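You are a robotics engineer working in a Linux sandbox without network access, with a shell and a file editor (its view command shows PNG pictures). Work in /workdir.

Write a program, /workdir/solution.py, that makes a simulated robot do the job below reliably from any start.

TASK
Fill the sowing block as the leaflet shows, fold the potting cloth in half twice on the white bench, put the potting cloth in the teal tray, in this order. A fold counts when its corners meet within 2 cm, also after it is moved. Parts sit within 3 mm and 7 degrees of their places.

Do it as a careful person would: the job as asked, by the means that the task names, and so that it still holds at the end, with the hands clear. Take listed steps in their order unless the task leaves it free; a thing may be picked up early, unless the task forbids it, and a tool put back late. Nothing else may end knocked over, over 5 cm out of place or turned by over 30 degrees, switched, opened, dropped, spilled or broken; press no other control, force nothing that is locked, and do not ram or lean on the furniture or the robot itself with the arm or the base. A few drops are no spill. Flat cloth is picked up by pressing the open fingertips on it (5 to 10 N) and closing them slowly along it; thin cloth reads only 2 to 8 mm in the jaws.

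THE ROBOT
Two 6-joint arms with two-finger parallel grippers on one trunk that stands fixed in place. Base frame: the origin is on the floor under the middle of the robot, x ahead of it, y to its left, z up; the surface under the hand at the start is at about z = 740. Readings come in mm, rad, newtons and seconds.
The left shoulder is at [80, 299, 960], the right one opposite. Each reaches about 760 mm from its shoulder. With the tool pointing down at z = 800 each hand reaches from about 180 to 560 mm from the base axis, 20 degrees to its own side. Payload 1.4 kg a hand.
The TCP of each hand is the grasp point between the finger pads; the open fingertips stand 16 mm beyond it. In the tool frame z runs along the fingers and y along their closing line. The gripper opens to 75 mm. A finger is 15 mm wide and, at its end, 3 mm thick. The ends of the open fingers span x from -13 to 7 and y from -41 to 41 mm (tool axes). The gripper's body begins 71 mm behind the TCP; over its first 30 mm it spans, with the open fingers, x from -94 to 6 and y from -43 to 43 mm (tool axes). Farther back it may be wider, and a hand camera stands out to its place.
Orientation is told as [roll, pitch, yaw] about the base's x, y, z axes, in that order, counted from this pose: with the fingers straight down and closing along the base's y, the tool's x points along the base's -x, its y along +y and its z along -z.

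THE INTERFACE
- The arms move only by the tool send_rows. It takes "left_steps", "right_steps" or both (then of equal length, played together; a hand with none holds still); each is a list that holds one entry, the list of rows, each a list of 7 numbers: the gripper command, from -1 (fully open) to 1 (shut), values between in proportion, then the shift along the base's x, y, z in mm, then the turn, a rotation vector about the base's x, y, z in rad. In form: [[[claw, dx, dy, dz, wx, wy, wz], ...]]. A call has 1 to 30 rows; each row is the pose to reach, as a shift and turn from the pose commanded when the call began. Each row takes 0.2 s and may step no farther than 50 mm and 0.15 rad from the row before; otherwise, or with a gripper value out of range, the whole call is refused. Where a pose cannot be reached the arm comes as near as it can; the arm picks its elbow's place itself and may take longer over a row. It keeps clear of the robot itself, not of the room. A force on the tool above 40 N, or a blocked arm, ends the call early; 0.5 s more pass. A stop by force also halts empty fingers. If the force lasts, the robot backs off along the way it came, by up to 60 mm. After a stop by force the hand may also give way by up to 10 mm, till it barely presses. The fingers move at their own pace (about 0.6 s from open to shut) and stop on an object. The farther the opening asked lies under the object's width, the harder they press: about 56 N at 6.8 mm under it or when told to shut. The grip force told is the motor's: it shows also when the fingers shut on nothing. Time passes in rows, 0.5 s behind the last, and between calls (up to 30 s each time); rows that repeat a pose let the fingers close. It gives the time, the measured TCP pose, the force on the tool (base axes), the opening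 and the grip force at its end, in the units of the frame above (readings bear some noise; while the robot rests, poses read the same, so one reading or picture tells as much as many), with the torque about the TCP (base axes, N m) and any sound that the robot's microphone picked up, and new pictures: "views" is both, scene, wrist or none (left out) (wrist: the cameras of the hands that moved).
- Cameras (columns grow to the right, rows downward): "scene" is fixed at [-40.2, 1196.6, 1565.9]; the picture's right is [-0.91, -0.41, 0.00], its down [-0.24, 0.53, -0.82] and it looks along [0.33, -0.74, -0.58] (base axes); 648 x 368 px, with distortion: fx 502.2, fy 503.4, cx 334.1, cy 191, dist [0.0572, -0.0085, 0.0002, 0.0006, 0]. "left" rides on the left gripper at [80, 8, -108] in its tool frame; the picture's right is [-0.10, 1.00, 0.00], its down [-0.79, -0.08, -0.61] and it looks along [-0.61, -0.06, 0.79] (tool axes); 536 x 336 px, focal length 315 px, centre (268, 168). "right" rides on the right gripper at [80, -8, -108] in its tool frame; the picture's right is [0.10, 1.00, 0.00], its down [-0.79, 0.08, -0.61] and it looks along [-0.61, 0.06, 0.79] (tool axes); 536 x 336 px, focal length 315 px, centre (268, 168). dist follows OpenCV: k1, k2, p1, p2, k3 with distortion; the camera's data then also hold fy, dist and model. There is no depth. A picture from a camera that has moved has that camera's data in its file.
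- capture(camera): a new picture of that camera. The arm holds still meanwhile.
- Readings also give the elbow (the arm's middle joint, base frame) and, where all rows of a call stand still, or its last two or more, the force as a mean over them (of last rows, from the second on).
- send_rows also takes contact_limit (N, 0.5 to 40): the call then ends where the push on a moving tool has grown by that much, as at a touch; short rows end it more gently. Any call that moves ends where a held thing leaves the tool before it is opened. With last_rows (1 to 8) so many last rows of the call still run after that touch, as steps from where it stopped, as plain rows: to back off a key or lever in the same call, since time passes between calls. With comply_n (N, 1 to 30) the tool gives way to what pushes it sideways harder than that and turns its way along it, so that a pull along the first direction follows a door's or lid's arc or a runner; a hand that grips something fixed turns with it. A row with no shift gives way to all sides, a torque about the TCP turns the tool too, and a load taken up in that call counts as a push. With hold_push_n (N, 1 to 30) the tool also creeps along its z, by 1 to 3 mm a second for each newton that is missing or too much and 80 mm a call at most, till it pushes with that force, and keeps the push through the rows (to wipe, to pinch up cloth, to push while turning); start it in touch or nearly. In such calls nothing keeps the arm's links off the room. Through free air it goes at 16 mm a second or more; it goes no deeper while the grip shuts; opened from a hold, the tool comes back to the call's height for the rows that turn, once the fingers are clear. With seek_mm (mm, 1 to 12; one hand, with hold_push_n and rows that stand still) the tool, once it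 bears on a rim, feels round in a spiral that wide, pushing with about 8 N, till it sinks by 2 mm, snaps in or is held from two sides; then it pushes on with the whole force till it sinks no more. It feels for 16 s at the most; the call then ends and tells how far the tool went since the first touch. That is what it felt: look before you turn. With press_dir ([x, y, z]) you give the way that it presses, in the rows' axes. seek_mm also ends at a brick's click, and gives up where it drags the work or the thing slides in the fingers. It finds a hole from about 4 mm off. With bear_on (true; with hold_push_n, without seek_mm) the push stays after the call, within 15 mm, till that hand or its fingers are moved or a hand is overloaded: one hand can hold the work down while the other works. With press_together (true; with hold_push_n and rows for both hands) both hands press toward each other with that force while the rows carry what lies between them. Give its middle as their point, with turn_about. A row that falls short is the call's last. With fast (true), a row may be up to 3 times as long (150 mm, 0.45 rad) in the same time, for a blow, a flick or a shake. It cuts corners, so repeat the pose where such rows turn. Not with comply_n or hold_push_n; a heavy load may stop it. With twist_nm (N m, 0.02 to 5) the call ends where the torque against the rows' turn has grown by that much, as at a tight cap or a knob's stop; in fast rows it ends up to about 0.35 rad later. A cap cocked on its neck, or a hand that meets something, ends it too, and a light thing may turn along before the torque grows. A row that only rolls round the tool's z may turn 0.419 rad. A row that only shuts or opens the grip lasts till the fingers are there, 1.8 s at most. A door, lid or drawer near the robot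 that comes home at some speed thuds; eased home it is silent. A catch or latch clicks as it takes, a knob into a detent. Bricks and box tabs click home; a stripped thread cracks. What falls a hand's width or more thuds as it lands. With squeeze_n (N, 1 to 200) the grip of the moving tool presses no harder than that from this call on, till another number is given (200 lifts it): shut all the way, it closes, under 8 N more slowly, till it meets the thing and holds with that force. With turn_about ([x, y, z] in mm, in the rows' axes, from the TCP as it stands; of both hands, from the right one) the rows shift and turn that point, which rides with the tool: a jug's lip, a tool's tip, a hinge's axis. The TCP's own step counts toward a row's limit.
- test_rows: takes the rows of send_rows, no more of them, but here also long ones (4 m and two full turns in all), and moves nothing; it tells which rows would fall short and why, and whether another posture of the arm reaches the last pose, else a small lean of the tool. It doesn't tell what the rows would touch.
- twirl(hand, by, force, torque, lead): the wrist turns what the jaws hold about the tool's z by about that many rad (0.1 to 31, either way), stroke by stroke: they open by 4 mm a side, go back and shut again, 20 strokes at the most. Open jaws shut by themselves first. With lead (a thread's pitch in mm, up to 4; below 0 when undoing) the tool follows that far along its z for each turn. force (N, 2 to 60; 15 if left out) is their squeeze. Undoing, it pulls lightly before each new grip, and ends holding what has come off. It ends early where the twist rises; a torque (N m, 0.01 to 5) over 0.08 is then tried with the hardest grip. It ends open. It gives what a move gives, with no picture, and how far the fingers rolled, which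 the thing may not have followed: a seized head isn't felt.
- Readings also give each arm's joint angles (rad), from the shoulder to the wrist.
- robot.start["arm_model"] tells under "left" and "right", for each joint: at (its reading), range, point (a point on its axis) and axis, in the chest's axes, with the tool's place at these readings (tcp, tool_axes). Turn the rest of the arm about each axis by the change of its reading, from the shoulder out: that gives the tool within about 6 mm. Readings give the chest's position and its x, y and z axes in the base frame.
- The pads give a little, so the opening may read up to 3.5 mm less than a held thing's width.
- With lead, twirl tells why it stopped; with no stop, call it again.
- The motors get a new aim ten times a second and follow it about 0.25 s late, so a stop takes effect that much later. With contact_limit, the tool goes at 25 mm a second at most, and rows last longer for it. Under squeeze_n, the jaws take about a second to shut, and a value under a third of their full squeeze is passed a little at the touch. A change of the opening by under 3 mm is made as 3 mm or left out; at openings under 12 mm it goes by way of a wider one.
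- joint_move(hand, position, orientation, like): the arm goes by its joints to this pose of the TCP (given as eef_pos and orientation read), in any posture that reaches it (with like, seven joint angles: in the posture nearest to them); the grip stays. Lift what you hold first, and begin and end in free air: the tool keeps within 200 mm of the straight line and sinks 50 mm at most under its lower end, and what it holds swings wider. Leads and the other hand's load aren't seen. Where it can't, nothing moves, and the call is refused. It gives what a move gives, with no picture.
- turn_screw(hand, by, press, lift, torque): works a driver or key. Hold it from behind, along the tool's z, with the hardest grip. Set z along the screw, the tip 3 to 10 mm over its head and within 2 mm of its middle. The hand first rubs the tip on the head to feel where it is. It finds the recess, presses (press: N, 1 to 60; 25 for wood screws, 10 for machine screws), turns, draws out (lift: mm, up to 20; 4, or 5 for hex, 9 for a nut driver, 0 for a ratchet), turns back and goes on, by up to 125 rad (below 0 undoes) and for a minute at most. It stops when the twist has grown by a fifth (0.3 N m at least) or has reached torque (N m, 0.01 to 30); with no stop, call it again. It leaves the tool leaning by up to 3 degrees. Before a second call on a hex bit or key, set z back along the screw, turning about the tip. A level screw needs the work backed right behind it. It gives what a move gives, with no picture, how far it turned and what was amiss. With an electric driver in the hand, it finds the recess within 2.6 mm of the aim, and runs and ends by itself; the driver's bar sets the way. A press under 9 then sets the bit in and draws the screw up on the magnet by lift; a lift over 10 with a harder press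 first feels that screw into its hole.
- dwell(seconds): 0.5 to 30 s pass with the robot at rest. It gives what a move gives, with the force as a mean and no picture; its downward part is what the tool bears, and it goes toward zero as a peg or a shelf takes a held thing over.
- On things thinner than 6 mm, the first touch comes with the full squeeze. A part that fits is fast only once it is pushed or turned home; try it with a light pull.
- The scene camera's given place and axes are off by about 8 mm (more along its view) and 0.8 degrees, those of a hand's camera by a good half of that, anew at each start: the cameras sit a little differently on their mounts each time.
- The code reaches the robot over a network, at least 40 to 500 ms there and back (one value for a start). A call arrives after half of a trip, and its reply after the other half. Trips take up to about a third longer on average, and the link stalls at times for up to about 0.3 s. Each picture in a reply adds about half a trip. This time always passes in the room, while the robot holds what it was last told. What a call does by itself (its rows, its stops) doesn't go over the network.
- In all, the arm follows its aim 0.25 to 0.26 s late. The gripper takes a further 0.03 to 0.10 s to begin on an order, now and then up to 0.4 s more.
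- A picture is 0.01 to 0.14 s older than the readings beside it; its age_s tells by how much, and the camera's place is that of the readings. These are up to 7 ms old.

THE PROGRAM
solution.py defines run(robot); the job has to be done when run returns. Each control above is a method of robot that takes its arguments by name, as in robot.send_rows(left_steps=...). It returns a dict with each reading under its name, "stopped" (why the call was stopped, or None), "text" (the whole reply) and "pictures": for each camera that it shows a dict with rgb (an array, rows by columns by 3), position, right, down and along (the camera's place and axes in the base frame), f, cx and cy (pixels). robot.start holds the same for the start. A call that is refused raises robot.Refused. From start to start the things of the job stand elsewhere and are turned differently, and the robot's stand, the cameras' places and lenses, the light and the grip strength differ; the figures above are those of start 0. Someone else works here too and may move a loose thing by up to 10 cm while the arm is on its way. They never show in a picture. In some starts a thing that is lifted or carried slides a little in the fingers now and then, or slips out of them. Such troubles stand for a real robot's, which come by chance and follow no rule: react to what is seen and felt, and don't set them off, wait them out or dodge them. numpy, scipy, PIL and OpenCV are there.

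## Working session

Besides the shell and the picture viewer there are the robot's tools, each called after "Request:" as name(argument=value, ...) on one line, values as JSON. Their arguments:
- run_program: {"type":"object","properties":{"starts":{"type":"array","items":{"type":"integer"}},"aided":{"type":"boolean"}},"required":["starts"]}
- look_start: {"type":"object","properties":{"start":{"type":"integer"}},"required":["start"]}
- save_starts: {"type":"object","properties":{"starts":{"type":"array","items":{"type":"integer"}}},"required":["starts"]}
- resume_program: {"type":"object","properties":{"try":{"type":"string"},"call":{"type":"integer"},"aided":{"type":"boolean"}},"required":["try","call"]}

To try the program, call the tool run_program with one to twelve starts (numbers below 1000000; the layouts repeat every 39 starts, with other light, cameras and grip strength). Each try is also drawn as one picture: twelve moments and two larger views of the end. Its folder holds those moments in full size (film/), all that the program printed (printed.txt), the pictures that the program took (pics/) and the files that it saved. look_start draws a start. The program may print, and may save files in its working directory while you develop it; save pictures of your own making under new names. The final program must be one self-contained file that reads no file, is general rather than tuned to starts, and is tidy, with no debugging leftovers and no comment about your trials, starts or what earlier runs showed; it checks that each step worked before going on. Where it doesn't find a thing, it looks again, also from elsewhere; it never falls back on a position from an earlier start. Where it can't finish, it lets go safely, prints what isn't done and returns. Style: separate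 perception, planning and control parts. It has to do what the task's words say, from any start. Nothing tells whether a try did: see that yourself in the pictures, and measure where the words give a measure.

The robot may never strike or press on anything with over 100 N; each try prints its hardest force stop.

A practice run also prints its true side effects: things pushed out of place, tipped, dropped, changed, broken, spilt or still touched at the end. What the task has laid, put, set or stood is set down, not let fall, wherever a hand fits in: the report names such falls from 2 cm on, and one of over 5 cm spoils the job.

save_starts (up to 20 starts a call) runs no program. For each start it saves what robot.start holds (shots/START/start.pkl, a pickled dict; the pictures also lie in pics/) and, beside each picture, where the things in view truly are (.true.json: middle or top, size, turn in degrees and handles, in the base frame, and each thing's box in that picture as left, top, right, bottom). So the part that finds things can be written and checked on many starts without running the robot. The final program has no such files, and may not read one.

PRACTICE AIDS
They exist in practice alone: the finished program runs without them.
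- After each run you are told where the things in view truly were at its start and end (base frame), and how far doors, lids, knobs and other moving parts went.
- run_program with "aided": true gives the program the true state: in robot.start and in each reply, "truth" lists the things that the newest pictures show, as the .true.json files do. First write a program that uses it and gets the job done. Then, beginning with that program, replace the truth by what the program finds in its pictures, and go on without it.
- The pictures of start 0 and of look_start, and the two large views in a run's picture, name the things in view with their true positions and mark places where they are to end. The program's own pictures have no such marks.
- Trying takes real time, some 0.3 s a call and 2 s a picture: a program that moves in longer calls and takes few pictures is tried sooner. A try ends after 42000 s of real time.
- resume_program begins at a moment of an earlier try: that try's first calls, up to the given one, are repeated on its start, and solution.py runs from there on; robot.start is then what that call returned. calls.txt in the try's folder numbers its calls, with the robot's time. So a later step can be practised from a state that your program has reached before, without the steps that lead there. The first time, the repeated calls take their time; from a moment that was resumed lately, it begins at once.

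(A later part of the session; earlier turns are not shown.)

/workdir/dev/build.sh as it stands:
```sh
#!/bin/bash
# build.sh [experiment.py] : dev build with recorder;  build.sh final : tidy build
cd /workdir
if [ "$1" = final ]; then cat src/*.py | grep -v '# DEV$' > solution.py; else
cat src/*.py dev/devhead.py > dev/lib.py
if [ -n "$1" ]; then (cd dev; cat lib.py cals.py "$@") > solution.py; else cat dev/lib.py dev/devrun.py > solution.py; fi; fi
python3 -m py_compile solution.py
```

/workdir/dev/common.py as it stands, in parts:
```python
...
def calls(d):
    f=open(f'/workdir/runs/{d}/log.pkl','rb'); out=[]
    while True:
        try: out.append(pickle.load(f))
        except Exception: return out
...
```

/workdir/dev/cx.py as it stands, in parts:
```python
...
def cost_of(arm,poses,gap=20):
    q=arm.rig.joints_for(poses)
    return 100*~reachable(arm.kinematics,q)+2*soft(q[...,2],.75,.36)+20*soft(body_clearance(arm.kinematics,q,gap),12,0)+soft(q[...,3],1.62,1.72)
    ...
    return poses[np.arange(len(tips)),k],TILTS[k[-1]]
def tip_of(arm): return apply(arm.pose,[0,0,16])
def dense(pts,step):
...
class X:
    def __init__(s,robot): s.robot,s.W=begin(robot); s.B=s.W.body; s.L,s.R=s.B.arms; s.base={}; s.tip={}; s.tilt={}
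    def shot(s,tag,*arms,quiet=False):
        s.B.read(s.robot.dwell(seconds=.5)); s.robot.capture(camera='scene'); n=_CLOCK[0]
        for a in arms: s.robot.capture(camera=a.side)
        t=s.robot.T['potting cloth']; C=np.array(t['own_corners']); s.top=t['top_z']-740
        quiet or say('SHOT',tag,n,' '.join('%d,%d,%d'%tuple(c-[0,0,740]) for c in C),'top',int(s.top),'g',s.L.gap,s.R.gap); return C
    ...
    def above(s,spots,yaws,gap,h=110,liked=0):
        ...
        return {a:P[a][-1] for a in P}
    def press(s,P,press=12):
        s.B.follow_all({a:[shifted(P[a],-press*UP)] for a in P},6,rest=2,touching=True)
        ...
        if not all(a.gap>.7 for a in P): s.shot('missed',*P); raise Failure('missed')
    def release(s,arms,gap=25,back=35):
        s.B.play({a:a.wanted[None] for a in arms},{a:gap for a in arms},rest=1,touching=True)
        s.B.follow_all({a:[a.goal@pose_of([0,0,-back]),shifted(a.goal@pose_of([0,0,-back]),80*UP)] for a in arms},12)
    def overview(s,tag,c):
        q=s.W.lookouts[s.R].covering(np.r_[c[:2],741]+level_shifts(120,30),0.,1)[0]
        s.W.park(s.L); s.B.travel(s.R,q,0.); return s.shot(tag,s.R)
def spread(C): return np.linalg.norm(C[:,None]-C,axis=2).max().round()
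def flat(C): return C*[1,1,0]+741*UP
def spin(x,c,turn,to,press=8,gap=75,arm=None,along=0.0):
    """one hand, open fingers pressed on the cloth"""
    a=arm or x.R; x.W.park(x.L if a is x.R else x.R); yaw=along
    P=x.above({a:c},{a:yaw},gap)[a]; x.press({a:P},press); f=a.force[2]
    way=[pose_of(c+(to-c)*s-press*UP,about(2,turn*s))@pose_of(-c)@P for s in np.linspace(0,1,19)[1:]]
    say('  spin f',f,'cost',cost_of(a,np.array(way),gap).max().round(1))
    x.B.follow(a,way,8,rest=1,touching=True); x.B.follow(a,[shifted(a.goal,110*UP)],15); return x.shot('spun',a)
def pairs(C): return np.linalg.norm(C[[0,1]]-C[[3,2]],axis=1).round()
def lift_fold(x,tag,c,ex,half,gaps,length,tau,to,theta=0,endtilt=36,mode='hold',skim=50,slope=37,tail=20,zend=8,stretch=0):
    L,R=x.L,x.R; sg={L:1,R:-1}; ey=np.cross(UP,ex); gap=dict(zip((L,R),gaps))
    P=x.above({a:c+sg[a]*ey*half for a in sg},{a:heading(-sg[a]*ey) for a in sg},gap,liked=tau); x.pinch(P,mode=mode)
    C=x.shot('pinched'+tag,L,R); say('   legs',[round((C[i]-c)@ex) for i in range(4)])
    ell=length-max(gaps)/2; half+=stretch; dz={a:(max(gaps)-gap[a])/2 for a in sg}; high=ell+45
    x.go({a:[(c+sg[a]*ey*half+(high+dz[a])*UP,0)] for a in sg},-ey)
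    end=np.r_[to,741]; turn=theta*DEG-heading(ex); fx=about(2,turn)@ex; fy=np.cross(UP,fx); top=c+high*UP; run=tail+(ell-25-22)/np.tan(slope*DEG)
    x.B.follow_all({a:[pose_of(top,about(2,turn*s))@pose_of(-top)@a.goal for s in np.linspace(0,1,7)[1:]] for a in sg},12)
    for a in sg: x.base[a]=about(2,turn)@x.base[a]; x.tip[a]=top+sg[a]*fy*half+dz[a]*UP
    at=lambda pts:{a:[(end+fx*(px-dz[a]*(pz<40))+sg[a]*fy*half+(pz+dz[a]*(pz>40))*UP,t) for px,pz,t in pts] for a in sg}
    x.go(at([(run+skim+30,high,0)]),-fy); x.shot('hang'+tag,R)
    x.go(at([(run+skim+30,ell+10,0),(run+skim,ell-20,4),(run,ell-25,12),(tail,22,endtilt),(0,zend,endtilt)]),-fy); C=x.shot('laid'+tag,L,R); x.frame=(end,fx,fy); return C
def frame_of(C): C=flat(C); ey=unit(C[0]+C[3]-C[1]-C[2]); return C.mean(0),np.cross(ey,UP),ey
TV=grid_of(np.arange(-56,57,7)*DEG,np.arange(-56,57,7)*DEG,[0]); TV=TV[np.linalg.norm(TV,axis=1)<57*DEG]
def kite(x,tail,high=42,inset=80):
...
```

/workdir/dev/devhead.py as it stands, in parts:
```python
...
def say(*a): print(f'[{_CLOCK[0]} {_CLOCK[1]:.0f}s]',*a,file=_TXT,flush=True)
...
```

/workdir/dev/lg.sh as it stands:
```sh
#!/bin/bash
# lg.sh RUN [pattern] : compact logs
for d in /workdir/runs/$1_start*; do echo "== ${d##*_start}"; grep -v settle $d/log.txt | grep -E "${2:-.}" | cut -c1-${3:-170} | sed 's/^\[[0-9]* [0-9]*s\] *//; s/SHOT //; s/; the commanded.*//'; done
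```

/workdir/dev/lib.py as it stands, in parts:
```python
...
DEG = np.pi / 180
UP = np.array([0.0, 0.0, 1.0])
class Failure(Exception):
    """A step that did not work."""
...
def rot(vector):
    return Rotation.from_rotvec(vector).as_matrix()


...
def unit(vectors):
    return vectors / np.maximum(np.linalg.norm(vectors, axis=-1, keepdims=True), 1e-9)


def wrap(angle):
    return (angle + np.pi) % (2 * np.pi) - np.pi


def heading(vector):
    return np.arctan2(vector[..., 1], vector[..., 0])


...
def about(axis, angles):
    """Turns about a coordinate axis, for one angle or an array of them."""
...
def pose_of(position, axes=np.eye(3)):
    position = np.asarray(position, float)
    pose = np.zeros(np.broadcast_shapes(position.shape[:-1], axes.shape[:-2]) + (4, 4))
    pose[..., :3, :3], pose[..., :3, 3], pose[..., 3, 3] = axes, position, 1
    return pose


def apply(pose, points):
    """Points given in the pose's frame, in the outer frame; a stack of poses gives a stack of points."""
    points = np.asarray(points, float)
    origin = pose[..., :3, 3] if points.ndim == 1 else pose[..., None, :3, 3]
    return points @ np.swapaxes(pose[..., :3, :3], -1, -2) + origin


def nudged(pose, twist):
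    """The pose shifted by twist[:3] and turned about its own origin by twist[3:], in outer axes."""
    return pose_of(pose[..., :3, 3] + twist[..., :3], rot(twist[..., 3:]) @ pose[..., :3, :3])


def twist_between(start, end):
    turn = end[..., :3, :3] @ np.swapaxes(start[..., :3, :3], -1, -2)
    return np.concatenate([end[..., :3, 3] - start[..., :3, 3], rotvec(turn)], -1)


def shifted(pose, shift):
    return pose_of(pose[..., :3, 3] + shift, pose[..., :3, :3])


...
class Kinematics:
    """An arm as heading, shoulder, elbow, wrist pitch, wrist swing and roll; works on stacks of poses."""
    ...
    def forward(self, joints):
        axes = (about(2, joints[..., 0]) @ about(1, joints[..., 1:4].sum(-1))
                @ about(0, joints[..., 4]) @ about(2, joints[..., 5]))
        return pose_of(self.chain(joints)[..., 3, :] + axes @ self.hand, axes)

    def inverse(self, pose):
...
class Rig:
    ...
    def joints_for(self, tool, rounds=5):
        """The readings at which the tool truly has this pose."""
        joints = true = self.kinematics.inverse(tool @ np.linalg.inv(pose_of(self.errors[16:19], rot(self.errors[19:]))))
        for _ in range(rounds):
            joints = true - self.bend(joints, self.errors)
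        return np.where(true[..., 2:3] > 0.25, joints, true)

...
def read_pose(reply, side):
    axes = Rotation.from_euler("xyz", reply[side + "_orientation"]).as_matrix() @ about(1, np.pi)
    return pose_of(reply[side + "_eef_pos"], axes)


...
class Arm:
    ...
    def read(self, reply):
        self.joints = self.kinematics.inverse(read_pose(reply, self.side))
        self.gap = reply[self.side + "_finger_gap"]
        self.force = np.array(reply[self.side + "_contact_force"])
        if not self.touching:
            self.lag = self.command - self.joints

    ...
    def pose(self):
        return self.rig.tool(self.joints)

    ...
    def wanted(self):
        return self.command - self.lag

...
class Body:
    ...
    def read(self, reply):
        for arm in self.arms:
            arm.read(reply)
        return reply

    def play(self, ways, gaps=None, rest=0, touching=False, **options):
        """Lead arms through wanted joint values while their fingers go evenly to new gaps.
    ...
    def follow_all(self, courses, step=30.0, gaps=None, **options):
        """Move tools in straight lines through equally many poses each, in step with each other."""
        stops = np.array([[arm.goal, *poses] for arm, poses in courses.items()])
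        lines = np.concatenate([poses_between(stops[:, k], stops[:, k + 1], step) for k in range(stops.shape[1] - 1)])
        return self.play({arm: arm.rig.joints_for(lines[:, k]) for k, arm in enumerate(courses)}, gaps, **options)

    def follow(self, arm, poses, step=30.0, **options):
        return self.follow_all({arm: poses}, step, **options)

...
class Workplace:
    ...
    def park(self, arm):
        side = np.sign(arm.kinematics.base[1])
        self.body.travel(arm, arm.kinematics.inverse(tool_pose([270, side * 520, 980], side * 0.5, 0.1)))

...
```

View /workdir/view/a.png

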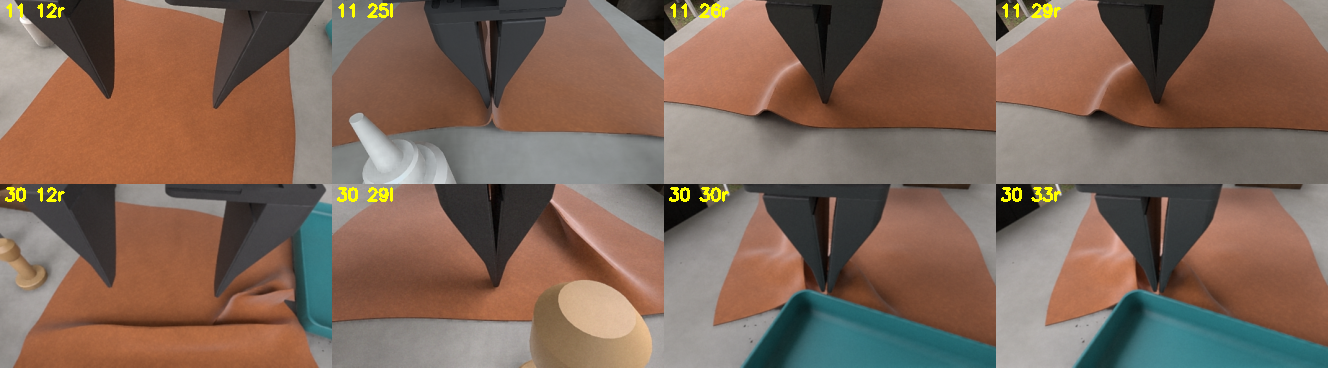

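```bash
cd /workdir/dev; cat > t33.py <<'E'
from lib import *; from common import calls; import glob
A=[];B=[];T=[]
for d in sorted(glob.glob('/workdir/runs/0[23]*_start*')):
    run=d.split('/')[-1]
    if int(run[:3])<24: continue
    L=calls(run); K={s:Kinematics(L[0][2],s) for s in('left','right')}; prev=None
    for n,(nm,k,r) in enumerate(L):
        if nm=='send_rows' and prev is not None and len(k)<=3 and not r['stopped'] and 'out of' not in r['text']:
            for s in K:
                if s+'_steps' not in k: continue
                row=np.array(k[s+'_steps'][0][-1]); df=np.array(r[s+'_contact_force'])-prev[s+'_contact_force']; dm=np.array(r[s+'_moment'])-prev[s+'_moment']
                if -35<row[3]<-12 and np.abs(row[1:3]).max()<6 and df[2]>3:
                    p0,p1=read_pose(prev,s),read_pose(r,s); q0,q1=K[s].inverse(p0),K[s].inverse(p1); qc=K[s].inverse(nudged(p0,row[1:]))
                    J=np.array([twist_between(p1,K[s].forward(q1+e*1e-5))/1e-5 for e in np.eye(6)])
                    A.append(q1-qc); B.append(J[:,:3]@df/1000+J[:,3:]@dm); T.append([run[9:],s[0],df[2],*(p1[:3,:3].T@twist_between(p0,p1)[3:]/DEG)])
        if 'left_eef_pos' in r: prev=r
A,B=np.array(A),np.array(B); print(len(A))
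for j in range(6):
    c=np.polyfit(A[:,j],B[:,j],1); print(j,'K',c.round(2),'K0',(A[:,j]@B[:,j]/(A[:,j]@A[:,j])).round(1),'corr',np.corrcoef(A[:,j],B[:,j])[0,1].round(2),'mean dq deg',(A[:,j].mean()/DEG).round(2),(A[:,j].std()/DEG).round(2))
for t in T[-16:]: print(t[0],t[1],np.round(t[2:],1))
E
python3 t33.py
```

```text
246
0 K [30.79  0.05] K0 32.6 corr 0.24 mean dq deg 0.02 0.16
1 K [54.78 -0.66] K0 74.4 corr 0.62 mean dq deg -1.79 0.5
2 K [39.76 -0.41] K0 69.6 corr 0.31 mean dq deg -0.6 0.34
3 K [8.12 0.18] K0 12.2 corr 0.28 mean dq deg 2.15 0.91
4 K [12.02  0.03] K0 12.3 corr 0.45 mean dq deg 0.02 0.37
5 K [5.63 0.02] K0 5.7 corr 0.29 mean dq deg 0.0 0.25
13 r [ 4.4 -0.5 -0.5  0.4]
13 l [ 4.3 -0.1 -0.5 -0. ]
13 r [ 4.4  0.8 -1.  -0.4]
16 r [ 4.5 -0.6 -0.3 -0. ]
16 l [ 6.8 -0.4 -0.1 -0.3]
16 r [ 9.1  0.2 -0.1  0.1]
16 r [ 5.9 -0.2 -0.2 -0.4]
16 l [ 6.1 -1.1 -1.8  0.1]
16 r [12.6  0.6 -0.6  0.2]
30 r [ 4.8 -0.  -0.2  0.2]
6 r [ 5.6  0.1  0.  -0.2]
6 l [ 8.1 -0.7  0.3  0.3]
6 r [ 9.6 -0.1 -0.1  0.4]
6 r [3.2 0.5 0.5 0. ]
6 l [ 4.3 -0.8 -1.4 -0.7]
6 r [ 9.9 -0.2 -1.8 -0. ]
```

```bash
cd /workdir/dev; python3 - <<'E'
s=open('cx.py').read()
a=s.index('    def press(s,P'); b=s.index('    def release(')
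s=s[:a]+'''    def press(s,P,force):
        s.B.follow_all({a:[P[a]] for a in P},6,touching=True); s.q={a:a.wanted for a in P}
        s.B.play({a:s.q[a]+np.linspace(0,1,int(force/3)+2)[1:,None]*bearing(a,s.q[a],force) for a in P},rest=2,touching=True)
    def ease(s,P,force): s.B.play({a:s.q[a]+np.linspace(1,0,int(force/4)+2)[1:,None]*bearing(a,s.q[a],force) for a in P},touching=True)
    def pinch(s,P,force=12,lift=10,rate=7,check=True):
        s.press(P,force); f=[a.force.round().tolist() for a in P]; z=[(tip_of(a)-apply(P[a],[0,0,16])).round().tolist() for a in P]; lv=[round(np.arcsin(a.pose[2,1])/DEG,1) for a in P]
        for _ in range(4):
            n=max(1,int(min(a.opening for a in P)/rate))
            if s.B.play({a:np.tile(s.q[a]+bearing(a,s.q[a],force),(n,1)) for a in P},{a:0 for a in P},rest=3,touching=True): break
            s.B.play({a:np.linspace(a.wanted,s.q[a]+bearing(a,s.q[a],force),5)[1:] for a in P},{a:a.gap for a in P},rest=1,touching=True); say('  again at',[a.gap for a in P])
        g=[a.gap for a in P]; z2=[(tip_of(a)-apply(P[a],[0,0,16])).round().tolist() for a in P]
        if lift:
            s.ease(P,force); s.B.follow_all({a:[shifted(P[a],lift*UP)] for a in P},8,touching=True,rest=1)
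            for a in P: s.tip[a]=s.tip[a]+lift*UP
        say('  pinch f',str([f,z,z2]).replace('.0','').replace(' ',''),'lv',*lv,'gap',*g)
        if check and not all(a.gap>.7 for a in P): s.shot('missed',*P); raise Failure('missed')
'''+s[b:]
s=s.replace("def tip_of(arm)","""STIFF=np.array([80,80,80,12,12,12.])
def bearing(arm,q,force):
    h=lambda q:apply(arm.kinematics.forward(q),[0,0,16])[...,2]
    return -force*(h(q[...,None,:]+np.eye(6)*1e-4)-h(q)[...,None])/1e-4/1000/STIFF
def tip_of(arm)""")
a=s.index('def spin('); b=s.index('def pairs(')
s=s[:a]+'''def spin(x,c,turn,to,press=6,gap=75,arm=None,along=0.0):
    a=arm or x.R; x.W.park(x.L if a is x.R else x.R); yaw=along
    P=x.above({a:c},{a:yaw},gap)[a]; x.press({a:P},press); f=a.force
    way=np.array([pose_of(c+(to-c)*s,about(2,turn*s))@pose_of(-c)@P for s in np.linspace(0,1,int(max(abs(turn)/.08,np.linalg.norm(to-c)/8))+2)[1:]]); q=a.rig.joints_for(way)
    x.B.play({a:q+bearing(a,q,press)},rest=1,touching=True); say('  spin f',f,a.force,'cost',cost_of(a,way,gap).max().round(1),'miss',twist_between(way[-1],a.pose)/[1,1,1,DEG,DEG,DEG])
    x.q={a:q[-1]}; x.ease([a],press); x.B.follow(a,[shifted(a.goal,110*UP)],15); return x.shot('spun',a)
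'''+s[b:]
s=s.replace("mode='hold',skim","force=12,skim").replace("x.pinch(P,mode=mode)","x.pinch(P,force)")
open('cx.py','w').write(s)
E
cat > x6.py <<'E'
V={6:dict(y=-70),16:dict(y=-80),13:dict(y=-40),11:dict(y=-80)}
TR={6:[(18,70,55,84),(12,60,55,84),(18,45,55,84),(24,60,55,84),(8,75,55,84)],16:[(12,70,55,84),(18,56,55,72),(24,45,55,72),(18,75,55,72),(8,60,55,72)],
    13:[(15,56,62,92),(22,70,62,92),(15,75,55,84),(22,50,55,84),(10,70,55,84)],11:[(18,60,55,84),(12,75,55,72),(24,70,55,72),(15,50,55,72),(10,60,55,84)]}
def run(robot):
    x=X(robot); v=dict(V[x.W.number]); say(v); y=v.pop('y'); edge=x.robot.T['white bench']['top'][0]-345; X1=max(edge+35,285); L,R=x.L,x.R; sg={L:1,R:-1}
    try:
        c,ex,ey=frame_of(x.shot('start')); to=np.array([max(edge+175,390),y,741]); C=spin(x,c-ex*40,-heading(ex),to-[40,0,0],along=20*DEG); c,ex,ey=frame_of(C)
        lift_fold(x,'1',c,ex,132,(48,48),171,12,[X1,y]); x.release([x.L,x.R]); C=x.shot('fold1',x.R); c,ex,ey=frame_of(C); say('RESULT1',np.round([(C[0]-C[3])@ex,(C[0]-C[3])@ey,(C[1]-C[2])@ex,(C[1]-C[2])@ey]))
        C=spin(x,c-ex*84,90*DEG-heading(ex),np.array([max(edge+165,380),y,741]),along=heading(ex)-10*DEG); say('RESULT spin',pairs(C),round(heading(C[0]-C[1])/DEG))
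        for force,gap,half,off in TR[x.W.number]:
            c,ey,ex=frame_of(C); ex=-ex; c=c-ey*off
            P=x.above({a:c+sg[a]*ey*half for a in sg},{a:heading(-sg[a]*ey) for a in sg},gap,liked=28); x.pinch(P,force,lift=0,check=False)
            D=x.shot('p',L,R,quiet=True); say('RESULT',force,gap,half,off,'moved',np.round((D-C)@ex),'lat',np.round((D-C)@ey))
            x.B.play({a:np.tile(a.wanted,(int(gap/7),1)) for a in P},{a:gap for a in P},rest=2,touching=True); x.ease(P,force); x.B.follow_all({a:[shifted(P[a],110*UP)] for a in P},15)
            D=x.shot('o',quiet=True); say('RESULT    back',np.round((D-C)@ex),x.top); C=D
            if x.top>21 or min(np.linalg.norm(C[0]-C[1]),np.linalg.norm(C[2]-C[3]))<312:
                c,ey,ex=frame_of(C); ex=-ex; c=c-ey*80; far=(C[1]-c)@ex-40; near=(C[0]-c)@ex+50
                P=x.above({L:c+ex*near,R:c+ex*far},{L:-20*DEG,R:0},75,liked=16); x.press(P,6); pull=(324-min(np.linalg.norm(C[0]-C[1]),np.linalg.norm(C[2]-C[3])))/2+10
                q={a:a.rig.joints_for(shifted(P[a],-sg[a]*ex*np.linspace(0,pull,7)[1:,None])) for a in P}; x.B.play({a:q[a]+bearing(a,q[a],6) for a in P},rest=1,touching=True)
                x.q={a:q[a][-1] for a in P}; x.ease(P,6); x.B.follow_all({a:[shifted(a.goal,110*UP)] for a in P},15); C=x.shot('s',quiet=True); say('RESULT    stretched',np.linalg.norm(C[[0,3]]-C[[1,2]],axis=1).round(),pairs(C),x.top); x.W.park(L)
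    except Exception: say('FAILED',traceback.format_exc()[-200:]); x.shot('end',x.R)
E
./build.sh cx.py x6.py
```

```text
(no output)
```

Request:
run_program(starts=[6,16,13,11], aided=true)

```text
start 6: the program ran to its end; ended at 152 s after 98 calls; force stops 0; side effects: none; picture: runs/031_start6/film.png
truly, at the start (base frame, mm): sowing block middle [507.0, 291.0, 754.0], turned 82.0 degrees; red seed tube middle [374.0, 280.0, 769.0], turned -150.0 degrees; yellow seed tube middle [202.0, 419.0, 769.0], turned -90.0 degrees; blue seed tube middle [238.0, 252.0, 769.0], turned 122.0 degrees; green seed tube middle [447.0, 540.0, 769.0], turned 35.0 degrees; purple seed tube middle [292.0, 488.0, 769.0], turned -60.0 degrees; soil tamper middle [458.0, 467.0, 775.0], turned 24.0 degrees; dust blower middle [205.0, 484.0, 782.0], turned 3.0 degrees; leaf brush middle [390.0, 346.0, 781.0], turned -120.0 degrees; dropper bottle middle [319.0, 289.0, 780.0], turned 119.0 degrees; seedling dibber middle [331.0, 183.0, 784.0], turned -120.0 degrees; potting cloth middle [368.0, -44.0, 741.0], its own corners [[191.0, 123.0, 742.0], [193.0, -200.0, 741.0], [536.0, -204.0, 741.0], [534.0, 119.0, 741.0]], 100% lying open; white bench top [498.0, 0.0, 740.0], turned -90.0 degrees; teal tray top [467.0, -382.0, 744.0], turned -116.0 degrees
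truly, at the end (base frame, mm): sowing block middle [507.0, 291.0, 754.0], turned 82.0 degrees; red seed tube middle [374.0, 280.0, 769.0], turned -150.0 degrees; yellow seed tube middle [202.0, 419.0, 769.0], turned -90.0 degrees; blue seed tube middle [238.0, 252.0, 769.0], turned 122.0 degrees; green seed tube middle [447.0, 540.0, 769.0], turned 35.0 degrees; purple seed tube middle [292.0, 488.0, 769.0], turned -60.0 degrees; soil tamper middle [458.0, 467.0, 775.0], turned 24.0 degrees; dust blower middle [205.0, 484.0, 782.0], turned 3.0 degrees; leaf brush middle [390.0, 346.0, 781.0], turned -120.0 degrees; dropper bottle middle [319.0, 289.0, 780.0], turned 119.0 degrees; seedling dibber middle [331.0, 183.0, 784.0], turned -120.0 degrees; potting cloth middle [382.0, -74.0, 743.0], its own corners [[224.0, 18.0, 741.0], [541.0, -10.0, 741.0], [544.0, -6.0, 743.0], [234.0, 16.0, 743.0]], 51% lying open; white bench top [498.0, 0.0, 740.0], turned -90.0 degrees; teal tray middle [467.0, -382.0, 752.0], turned -116.0 degrees; sowing leaflet middle [704.0, 209.0, 873.0], turned -89.0 degrees; potted blunt-leaved haworthia middle [778.0, -340.0, 778.0], turned -95.0 degrees

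start 16: the program ran to its end; ended at 132 s after 92 calls; force stops 0; side effects: none; picture: runs/031_start16/film.png
truly, at the start (base frame, mm): sowing block middle [499.0, 247.0, 754.0], turned -96.0 degrees; red seed tube middle [197.0, 170.0, 769.0], turned -68.0 degrees; yellow seed tube middle [308.0, 392.0, 769.0], turned 50.0 degrees; blue seed tube middle [356.0, 390.0, 769.0], turned -172.0 degrees; green seed tube middle [210.0, 452.0, 769.0], turned -107.0 degrees; purple seed tube middle [184.0, 294.0, 769.0], turned -54.0 degrees; soil tamper middle [307.0, 143.0, 775.0], turned 129.0 degrees; dust blower middle [359.0, 301.0, 782.0], turned -43.0 degrees; leaf brush middle [221.0, 356.0, 781.0], turned 102.0 degrees; dropper bottle middle [277.0, 293.0, 780.0], turned -9.0 degrees; seedling dibber middle [312.0, 219.0, 784.0], turned -116.0 degrees; potting cloth middle [379.0, -95.0, 741.0], its own corners [[187.0, 54.0, 742.0], [221.0, -268.0, 741.0], [562.0, -238.0, 741.0], [528.0, 84.0, 741.0]], 100% lying open; white bench top [498.0, -50.0, 740.0], turned -90.0 degrees; teal tray top [497.0, -458.0, 744.0], turned -101.0 degrees
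truly, at the end (base frame, mm): sowing block middle [499.0, 247.0, 754.0], turned -96.0 degrees; red seed tube middle [197.0, 170.0, 769.0], turned -68.0 degrees; yellow seed tube middle [308.0, 392.0, 769.0], turned 50.0 degrees; blue seed tube middle [356.0, 390.0, 769.0], turned -172.0 degrees; green seed tube middle [210.0, 452.0, 769.0], turned -107.0 degrees; purple seed tube middle [184.0, 294.0, 769.0], turned -54.0 degrees; soil tamper middle [307.0, 143.0, 775.0], turned 129.0 degrees; dust blower middle [359.0, 301.0, 782.0], turned -43.0 degrees; leaf brush middle [221.0, 356.0, 781.0], turned 102.0 degrees; dropper bottle middle [277.0, 293.0, 780.0], turned -9.0 degrees; seedling dibber middle [312.0, 219.0, 784.0], turned -116.0 degrees; potting cloth middle [380.0, -79.0, 743.0], its own corners [[235.0, 35.0, 741.0], [546.0, -31.0, 741.0], [545.0, -27.0, 743.0], [251.0, 34.0, 743.0]], 52% lying open; white bench top [498.0, -50.0, 740.0], turned -90.0 degrees; teal tray top [497.0, -458.0, 744.0], turned -101.0 degrees; teal tray middle [497.0, -458.0, 752.0], turned -101.0 degrees; sowing leaflet middle [720.0, 210.0, 873.0], turned -87.0 degrees

start 13: the program ran to its end; ended at 141 s after 74 calls; force stops 0; side effects: none; picture: runs/031_start13/film.png
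truly, at the start (base frame, mm): sowing block middle [623.0, 280.0, 754.0], turned -88.0 degrees; red seed tube middle [672.0, 474.0, 769.0], turned 107.0 degrees; yellow seed tube middle [474.0, 239.0, 769.0], turned 177.0 degrees; blue seed tube middle [526.0, 207.0, 769.0], turned 41.0 degrees; green seed tube middle [496.0, 316.0, 769.0], turned -158.0 degrees; purple seed tube middle [453.0, 480.0, 769.0], turned 36.0 degrees; soil tamper middle [341.0, 192.0, 775.0], turned -159.0 degrees; dust blower middle [434.0, 379.0, 782.0], turned -24.0 degrees; leaf brush middle [400.0, 163.0, 781.0], turned -118.0 degrees; dropper bottle middle [465.0, 160.0, 780.0], turned 138.0 degrees; seedling dibber middle [386.0, 468.0, 784.0], turned -163.0 degrees; potting cloth middle [562.0, -51.0, 741.0], its own corners [[371.0, 99.0, 742.0], [403.0, -223.0, 741.0], [744.0, -195.0, 741.0], [712.0, 127.0, 741.0]], 100% lying open; white bench top [648.0, 0.0, 740.0], turned -90.0 degrees; teal tray top [611.0, -352.0, 744.0], turned -95.0 degrees
truly, at the end (base frame, mm): sowing block middle [623.0, 280.0, 754.0], turned -88.0 degrees; red seed tube middle [672.0, 474.0, 769.0], turned 107.0 degrees; yellow seed tube middle [474.0, 239.0, 769.0], turned 177.0 degrees; blue seed tube middle [526.0, 207.0, 769.0], turned 41.0 degrees; green seed tube middle [496.0, 316.0, 769.0], turned -158.0 degrees; purple seed tube middle [453.0, 480.0, 769.0], turned 36.0 degrees; soil tamper middle [341.0, 192.0, 775.0], turned -159.0 degrees; dust blower middle [434.0, 379.0, 782.0], turned -24.0 degrees; leaf brush middle [400.0, 163.0, 781.0], turned -118.0 degrees; dropper bottle middle [465.0, 160.0, 780.0], turned 138.0 degrees; seedling dibber middle [386.0, 468.0, 784.0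], turned -163.0 degrees; potting cloth middle [474.0, -41.0, 743.0], its own corners [[356.0, 100.0, 741.0], [645.0, -35.0, 741.0], [651.0, -35.0, 743.0], [359.0, 91.0, 743.0]], 52% lying open; white bench top [648.0, 0.0, 740.0], turned -90.0 degrees; teal tray top [611.0, -352.0, 744.0], turned -95.0 degrees; teal tray middle [611.0, -352.0, 752.0], turned -95.0 degrees

start 11: the program ran to its end; ended at 49 s after 29 calls; force stops 0; side effects: potting cloth is still touched; picture: runs/031_start11/film.png
truly, at the start (base frame, mm): sowing block middle [598.0, 337.0, 754.0], turned -72.0 degrees; red seed tube middle [437.0, 446.0, 769.0], turned 99.0 degrees; yellow seed tube middle [401.0, 359.0, 769.0], turned -3.0 degrees; blue seed tube middle [552.0, 142.0, 769.0], turned 13.0 degrees; green seed tube middle [464.0, 218.0, 769.0], turned -7.0 degrees; purple seed tube middle [344.0, 147.0, 769.0], turned 26.0 degrees; soil tamper middle [332.0, 318.0, 775.0], turned -93.0 degrees; dust blower middle [287.0, 375.0, 782.0], turned 103.0 degrees; leaf brush middle [390.0, 304.0, 781.0], turned -36.0 degrees; dropper bottle middle [473.0, 120.0, 780.0], turned 164.0 degrees; seedling dibber middle [300.0, 211.0, 784.0], turned 17.0 degrees; potting cloth middle [457.0, -96.0, 741.0], its own corners [[272.0, 62.0, 742.0], [291.0, -261.0, 741.0], [634.0, -247.0, 741.0], [614.0, 76.0, 741.0]], 100% lying open; white bench top [598.0, -50.0, 740.0], turned -90.0 degrees; teal tray top [582.0, -432.0, 744.0], turned -78.0 degrees
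truly, at the end (base frame, mm): sowing block middle [598.0, 337.0, 754.0], turned -72.0 degrees; red seed tube middle [437.0, 446.0, 769.0], turned 99.0 degrees; yellow seed tube middle [401.0, 359.0, 769.0], turned -3.0 degrees; blue seed tube middle [552.0, 142.0, 769.0], turned 13.0 degrees; green seed tube middle [464.0, 218.0, 769.0], turned -7.0 degrees; purple seed tube middle [344.0, 147.0, 769.0], turned 26.0 degrees; soil tamper middle [332.0, 318.0, 775.0], turned -93.0 degrees; dust blower middle [287.0, 375.0, 782.0], turned 103.0 degrees; leaf brush middle [390.0, 304.0, 781.0], turned -36.0 degrees; dropper bottle middle [473.0, 120.0, 780.0], turned 164.0 degrees; seedling dibber middle [300.0, 211.0, 784.0], turned 17.0 degrees; potting cloth middle [435.0, -81.0, 742.0], its own corners [[282.0, 91.0, 742.0], [265.0, -233.0, 741.0], [598.0, -238.0, 741.0], [577.0, 85.0, 741.0]], 96% lying open; white bench top [598.0, -50.0, 740.0], turned -90.0 degrees; teal tray top [582.0, -432.0, 744.0], turned -78.0 degrees; teal tray middle [582.0, -432.0, 752.0], turned -78.0 degrees
```

```bash
cd /workdir/dev; ./lg.sh 031 'RESULT|legs|spin f|FAILED|Failure|STOP|tilts|lean|again|pinch f' 150
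```

```text
== 11
spin f [-0.5 -0.4  6.3] [ 2.4 -1.   6.9] cost 0.0 miss [ 6.82 -2.28  1.56  0.19 -1.04 -0.15]
pinch f [[[2,-2,13],[0,2,14]],[[-1,0,-0],[-0,0,2]],[[-3,1,-0],[8,0,1]]] lv -0.4 0.2 gap 2.3 0.0
FAILED k and not all(a.gap>.7 for a in P): s.shot('missed',*P); raise Failure('missed')
<run_path>.Failure: missed
== 13
lean right 20 0.3
spin f [1.  0.5 8.5] [ 0.9 -1.2  6.4] cost 0.0 miss [ 8.29 -0.04  0.4   0.41 -1.78 -0.73]
pinch f [[[2,-1,11],[0,1,13]],[[-1,1,-2],[-0,-1,-0]],[[-4,2,-2],[-2,-1,-0]]] lv -0.4 -0.0 gap 2.4 2.2
legs [-150, -153, 150, 148]
RESULT1 [ 3.  6. -2.  5.]
spin f [1.4 0.8 7.1] [-0.6  0.2  7.4] cost 0.6 miss [ -7.02 -11.88   2.57  -2.8    1.77  -1.26]
RESULT spin [7. 6.] 158
lean left 44 0.6
pinch f [[[3,-1,15],[0,1,15]],[[-1,1,-3],[-1,-1,-2]],[[-5,2,-3],[-0,-2,-2]]] lv -0.7 -0.0 gap 5.0 7.2
RESULT 15 56 62 92 moved [ 17. -19. -21.  16.] lat [-2. -3. -3. -6.]
RESULT    back [11.  6.  6. 11.] 19.0
FAILED x.pinch(P,force,lift=0,check=False)
    if c[k]>50: raise Failure('unreachable')
<run_path>.Failure: unreachable
== 16
spin f [0.4 0.9 6.8] [-1.7 -2.5  7.1] cost 0.0 miss [-12.34 -11.87   1.73  -2.13   2.9    0.56]
pinch f [[[2,-1,14],[-0,0,12]],[[-0,1,1],[-2,-0,-1]],[[-2,1,1],[-2,-1,-1]]] lv -0.2 0.6 gap 6.8 2.2
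legs [-151, -151, 150, 148]
RESULT1 [ 2.  6. -1.  6.]
spin f [0.1 0.3 8.3] [-0.8 -1.3  7.9] cost 0.0 miss [-10.91 -15.82   2.19  -3.65   1.42  -1.2 ]
RESULT spin [7. 6.] 168
pinch f [[[0,0,13],[2,1,13]],[[2,1,1],[-1,1,-0]],[[4,-1,1],[-4,1,-0]]] lv 0.1 0.2 gap 3.5 3.0
RESULT 12 70 55 84 moved [ 34. -26. -35.  40.] lat [10.  1.  4. 13.]
RESULT    back [  3.  -4. -11.  12.] 19.0
lean left -4 0.3
STOP stopped in row 7 (left hand): the arm was blocked (hand on the other arm)
STOP ['left (row 1: the arm would meet the other arm; short by 7.0 mm and 0.052 rad)']
STOP ['left (row 1: the arm would meet the other arm; short by 4.0 mm and 0.017 rad)']
STOP ['left (row 9: the arm would meet the other arm; short by 6.0 mm and 0.035 rad)']
STOP ['left (row 1: the arm would meet the other arm; short by 6.0 mm and 0.017 rad)']
STOP ['left (row 1: the arm would meet the other arm; short by 5.0 mm and 0.017 rad)']
STOP ['left (row 1: the arm would meet the other arm; short by 5.0 mm and 0.017 rad)']
STOP ['left (row 1: the arm would meet the other arm; short by 5.0 mm and 0.017 rad)']
STOP ['right(row 1: the arm would meet the other arm; short by 4.0 mm and 0.017 rad)']
STOP ['right(row 1: the arm would meet the other arm; short by 4.0 mm and 0.017 rad)']
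STOP ['right(row 1: the arm would meet the other arm; short by 4.0 mm and 0.017 rad)']
STOP ['right(row 1: the arm would meet the other arm; short by 4.0 mm and 0.017 rad)']
STOP ['right(row 1: the arm would meet the other arm; short by 4.0 mm and 0.017 rad)']
STOP ['right(row 1: the arm would meet the other arm; short by 4.0 mm and 0.017 rad)']
STOP stopped in row 2 (left hand): the arm was blocked (hand on the other arm)
FAILED     return self._answer()
== 6
spin f [-2.  -1.9  7.8] [-2.6  0.5  6.2] cost 0.0 miss [-4.52  4.93  0.99  0.07  0.55  0.44]
pinch f [[[0,-1,13],[-2,2,12]],[[-2,0,1],[-0,0,0]],[[-3,0,0],[2,0,0]]] lv -0.3 0.3 gap 2.2 2.1
legs [-150, -148, 152, 146]
RESULT1 [1. 7. 1. 3.]
spin f [-1.4  0.4  7.3] [-0.5 -1.   7.4] cost 0.0 miss [-2.95 -5.79  1.33 -1.32  0.62 -0.76]
RESULT spin [8. 7.] 168
STOP stopped in row 7 (left hand): the held thing left the tool
again at [20.9, 21.7]
pinch f [[[-0,0,18],[-2,1,18]],[[-2,1,-1],[1,-2,-1]],[[-2,-3,-2],[2,-2,-2]]] lv -0.9 0.0 gap 3.4 6.4
RESULT 18 70 55 84 moved [ 31. -31. -36.  34.] lat [-6. 18. 22. -5.]
RESULT    back [ -4. -12. -17.  -1.] 19.0
lean left -4 0.3
STOP ['left (row 6: the arm would meet the other arm; short by 6.0 mm and 0.07 rad)', 'right(row 6: the arm would meet the other arm; short 
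STOP stopped in row 1 (left hand): the arm was blocked (hand on the other arm)
STOP ['left (row 7: the arm would meet the other arm; short by 3.0 mm and 0.017 rad)']
STOP ['left (row 1: the arm would meet the other arm; short by 5.0 mm and 0.017 rad)']
STOP ['left (row 6: the arm would meet the other arm; short by 3.0 mm and 0.017 rad)']
STOP ['left (row 1: the arm would meet the other arm; short by 5.0 mm and 0.017 rad)']
STOP ['left (row 1: the arm would meet the other arm; short by 5.0 mm and 0.017 rad)']
STOP ['left (row 1: the arm would meet the other arm; short by 5.0 mm and 0.017 rad)']
STOP ['right(row 1: the arm would meet the other arm; short by 4.0 mm and 0.017 rad)']
STOP ['right(row 2: the arm would meet the other arm; short by 5.0 mm and 0.035 rad)']
STOP ['right(row 1: the arm would meet the other arm; short by 4.0 mm and 0.017 rad)']
STOP ['right(row 1: the arm would meet the other arm; short by 5.0 mm and 0.017 rad)']
STOP ['right(row 1: the arm would meet the other arm; short by 4.0 mm and 0.017 rad)']
STOP ['right(row 1: the arm would meet the other arm; short by 4.0 mm and 0.017 rad)']
STOP stopped in row 2 (left hand): the arm was blocked (arm near the other arm)
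STOP stopped in row 1 (left hand): the arm was blocked (arm near the other arm)
FAILED     return self._answer()
```

```bash
cd /workdir/dev; python3 - <<'E'
s=open('cx.py').read()
s=s.replace("    def ease(s,P,force)","""    def level(s,P,force,angles=(-4,-2,0,2,4,0)):
        def lean(a,t): c=apply(P[a],[0,0,16]); return pose_of(c,rot(t*unit(np.cross(P[a][:3,1],UP))))@pose_of(-c)@P[a]
        def go(T):
            s.q={a:a.rig.joints_for(lean(a,T[a])) for a in P}; s.B.play({a:np.linspace(a.wanted,s.q[a]+bearing(a,s.q[a],force),4)[1:] for a in P},rest=2,touching=True)
        rec={a:[] for a in P}
        for t in angles:
            go({a:t*DEG for a in P})
            for a in P: rec[a].append((np.arcsin(a.pose[2,1]),tip_of(a)[2]-apply(P[a],[0,0,16])[2]))
        eps={}
        for a in P:
            r=np.array(rec[a]); lo,hi=r[r[:,0].argmin()],r[r[:,0].argmax()]; eps[a]=(lo[0]+hi[0])/2-(hi[1]-lo[1])/(a.gap+2.4)
            say('  V',a.side[0],' '.join('%.1f:%.1f'%(t/DEG,h) for t,h in r)*(len(r)>2),'eps',round(eps[a]/DEG,1))
        go(eps); P.update({a:lean(a,eps[a]) for a in P})
    def ease(s,P,force)""")
s=s.replace("s.press(P,force); f=[a.force.round()","s.press(P,force); s.level(P,force,s.angles); f=[a.force.round()").replace("s.base={};","s.base={}; s.angles=(-4,4);")
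s=s.replace("x.press({a:P},press); f=a.force","D={a:P}; x.press(D,press); x.level(D,press,(-3,3)); P=D[a]; f=a.force")
s=s.replace("say('  spin f',f,a.force,'cost',cost_of(a,way,gap).max().round(1),'miss',twist_between(way[-1],a.pose)/[1,1,1,DEG,DEG,DEG])","say('  spin cost',cost_of(a,way,gap).max().round(1))")
s=s.replace("str([f,z,z2]).replace('.0','').replace(' ','')","str([z,z2]).replace('.0','').replace(' ','')")
a=s.index('TV=grid_of')
s=s[:a]+'''def tray_frame(x):
    t=x.robot.T['teal tray']; d=about(2,(t['yaw']+np.arange(4)*90)*DEG)[...,0]; k=(d@unit(np.array([.15,-1,0]))).argmax()
    return np.r_[t['top'][:2],741],d[k],t['size'][k%2]/2
def transfer(x,g,d,high=65,gap=62,force=10,lam=28):
    """g: where the inner finger goes; d: toward the fold edge"""
    R=x.R; mid,td,half=tray_frame(x); P=x.above({R:g+d*gap/2},{R:heading(d)+90*DEG},gap); x.press(P,force); n=int(gap/7)
    q=R.rig.joints_for(shifted(P[R],-d*np.linspace(0,gap/2,n+1)[1:,None]))
    x.B.play({R:q+bearing(R,q,force)},{R:0},rest=3,touching=True) or x.B.play({R:R.wanted[None]},{R:0},rest=2,touching=True)
    x.q={R:q[-1]}; x.ease(P,force); C=x.shot('gripped',R); say('RESULT gripped',spread(C),R.gap); x.tip[R]=g; ax=np.cross(UP,d)
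    x.go({R:[(g+d*15+high*UP,lam)]},ax); x.shot('lifted',R)
    x.go({R:[(mid-td*(half-30)+high*UP,lam)]},ax); x.shot('rim',R)
    x.go({R:[(mid+td*25+high*UP,lam)]},ax); x.shot('over',R)
    x.go({R:[(mid+td*(half-42)+30*UP,lam),(mid+td*(half-38)+12*UP,lam)]},ax); C=x.shot('in',R); say('RESULT in',spread(C))
    x.release([R],30); C=x.overview('tray',mid); say('RESULT3',spread(C),'corner at',((C.mean(0)-mid)@td).round(),half)
'''
open('cx.py','w').write(s)
E
cat > x6.py <<'E'
V={6:dict(y=-70,gaps=(60,60),force=18),16:dict(y=-80,off=72,gaps=(60,60),force=18,high=50),13:dict(y=-40,off=93,half=63,gaps=(62,62),force=18),11:dict(y=-80,gaps=(50,50),force=20,high=80),12:dict(y=-95,gaps=(70,70),force=15)}
def run(robot):
    x=X(robot); v=dict(V[x.W.number]); say(v); y=v.pop('y'); edge=x.robot.T['white bench']['top'][0]-345; X1=max(edge+35,285); L,R=x.L,x.R; high=v.pop('high',65)
    try:
        c,ex,ey=frame_of(x.shot('start')); to=np.array([max(edge+175,390),y,741]); C=spin(x,c-ex*40,-heading(ex),to-[40,0,0],along=20*DEG); c,ex,ey=frame_of(C); x.angles=(-4,-2,0,2,4,0)
        lift_fold(x,'1',c,ex,132,(48,48),171,12,[X1,y]); x.release([x.L,x.R]); C=x.shot('fold1',x.R); c,ex,ey=frame_of(C); say('RESULT1',np.round([(C[0]-C[3])@ex,(C[0]-C[3])@ey,(C[1]-C[2])@ex,(C[1]-C[2])@ey])); x.angles=(-4,4)
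        for k in range(2):
            C=spin(x,c-ex*84,90*DEG-heading(ex),np.array([max(edge+165,380),y,741]),along=10*DEG-30*DEG*(k==0),press=10); c,ex,ey=frame_of(C); say('RESULT spin',pairs(C),round(heading(ex)/DEG))
            if abs(heading(ex)-90*DEG)<7*DEG: break
        C=lift_fold(x,'2',c-ex*v.pop('off',84),-ey,v.pop('half',55),v.pop('gaps',(70,70)),162,28,[max(X1,310),y],**v); say('RESULT2 held',spread(C))
        x.release([L,R]); C=x.shot('fold2',L,R); say('RESULT2',spread(C)); end,fx,fy=x.frame; mid,td,half=tray_frame(x)
        if spread(C)>45: return
        c=flat(C).mean(0)-fx*78-fy*80; to=mid-td*(half+125); to[0]=max(to[0],edge+100); D=spin(x,c,wrap(heading(td)-heading(-fx)),to,along=-45*DEG,press=10); say('RESULT spun packet',spread(D))
        d=unit(to-flat(D).mean(0)); d=about(2,heading(-fx)-heading(fx*-78-fy*80))@d; say('  d',round(heading(d)/DEG),round(heading(td)/DEG)); transfer(x,to+d*38,d,high)
    except Exception: say('FAILED',traceback.format_exc()[-200:]); x.shot('end',x.R)
E
./build.sh cx.py x6.py; ls ../runs | tail -3
```

```text
031_start13
031_start16
031_start6
```

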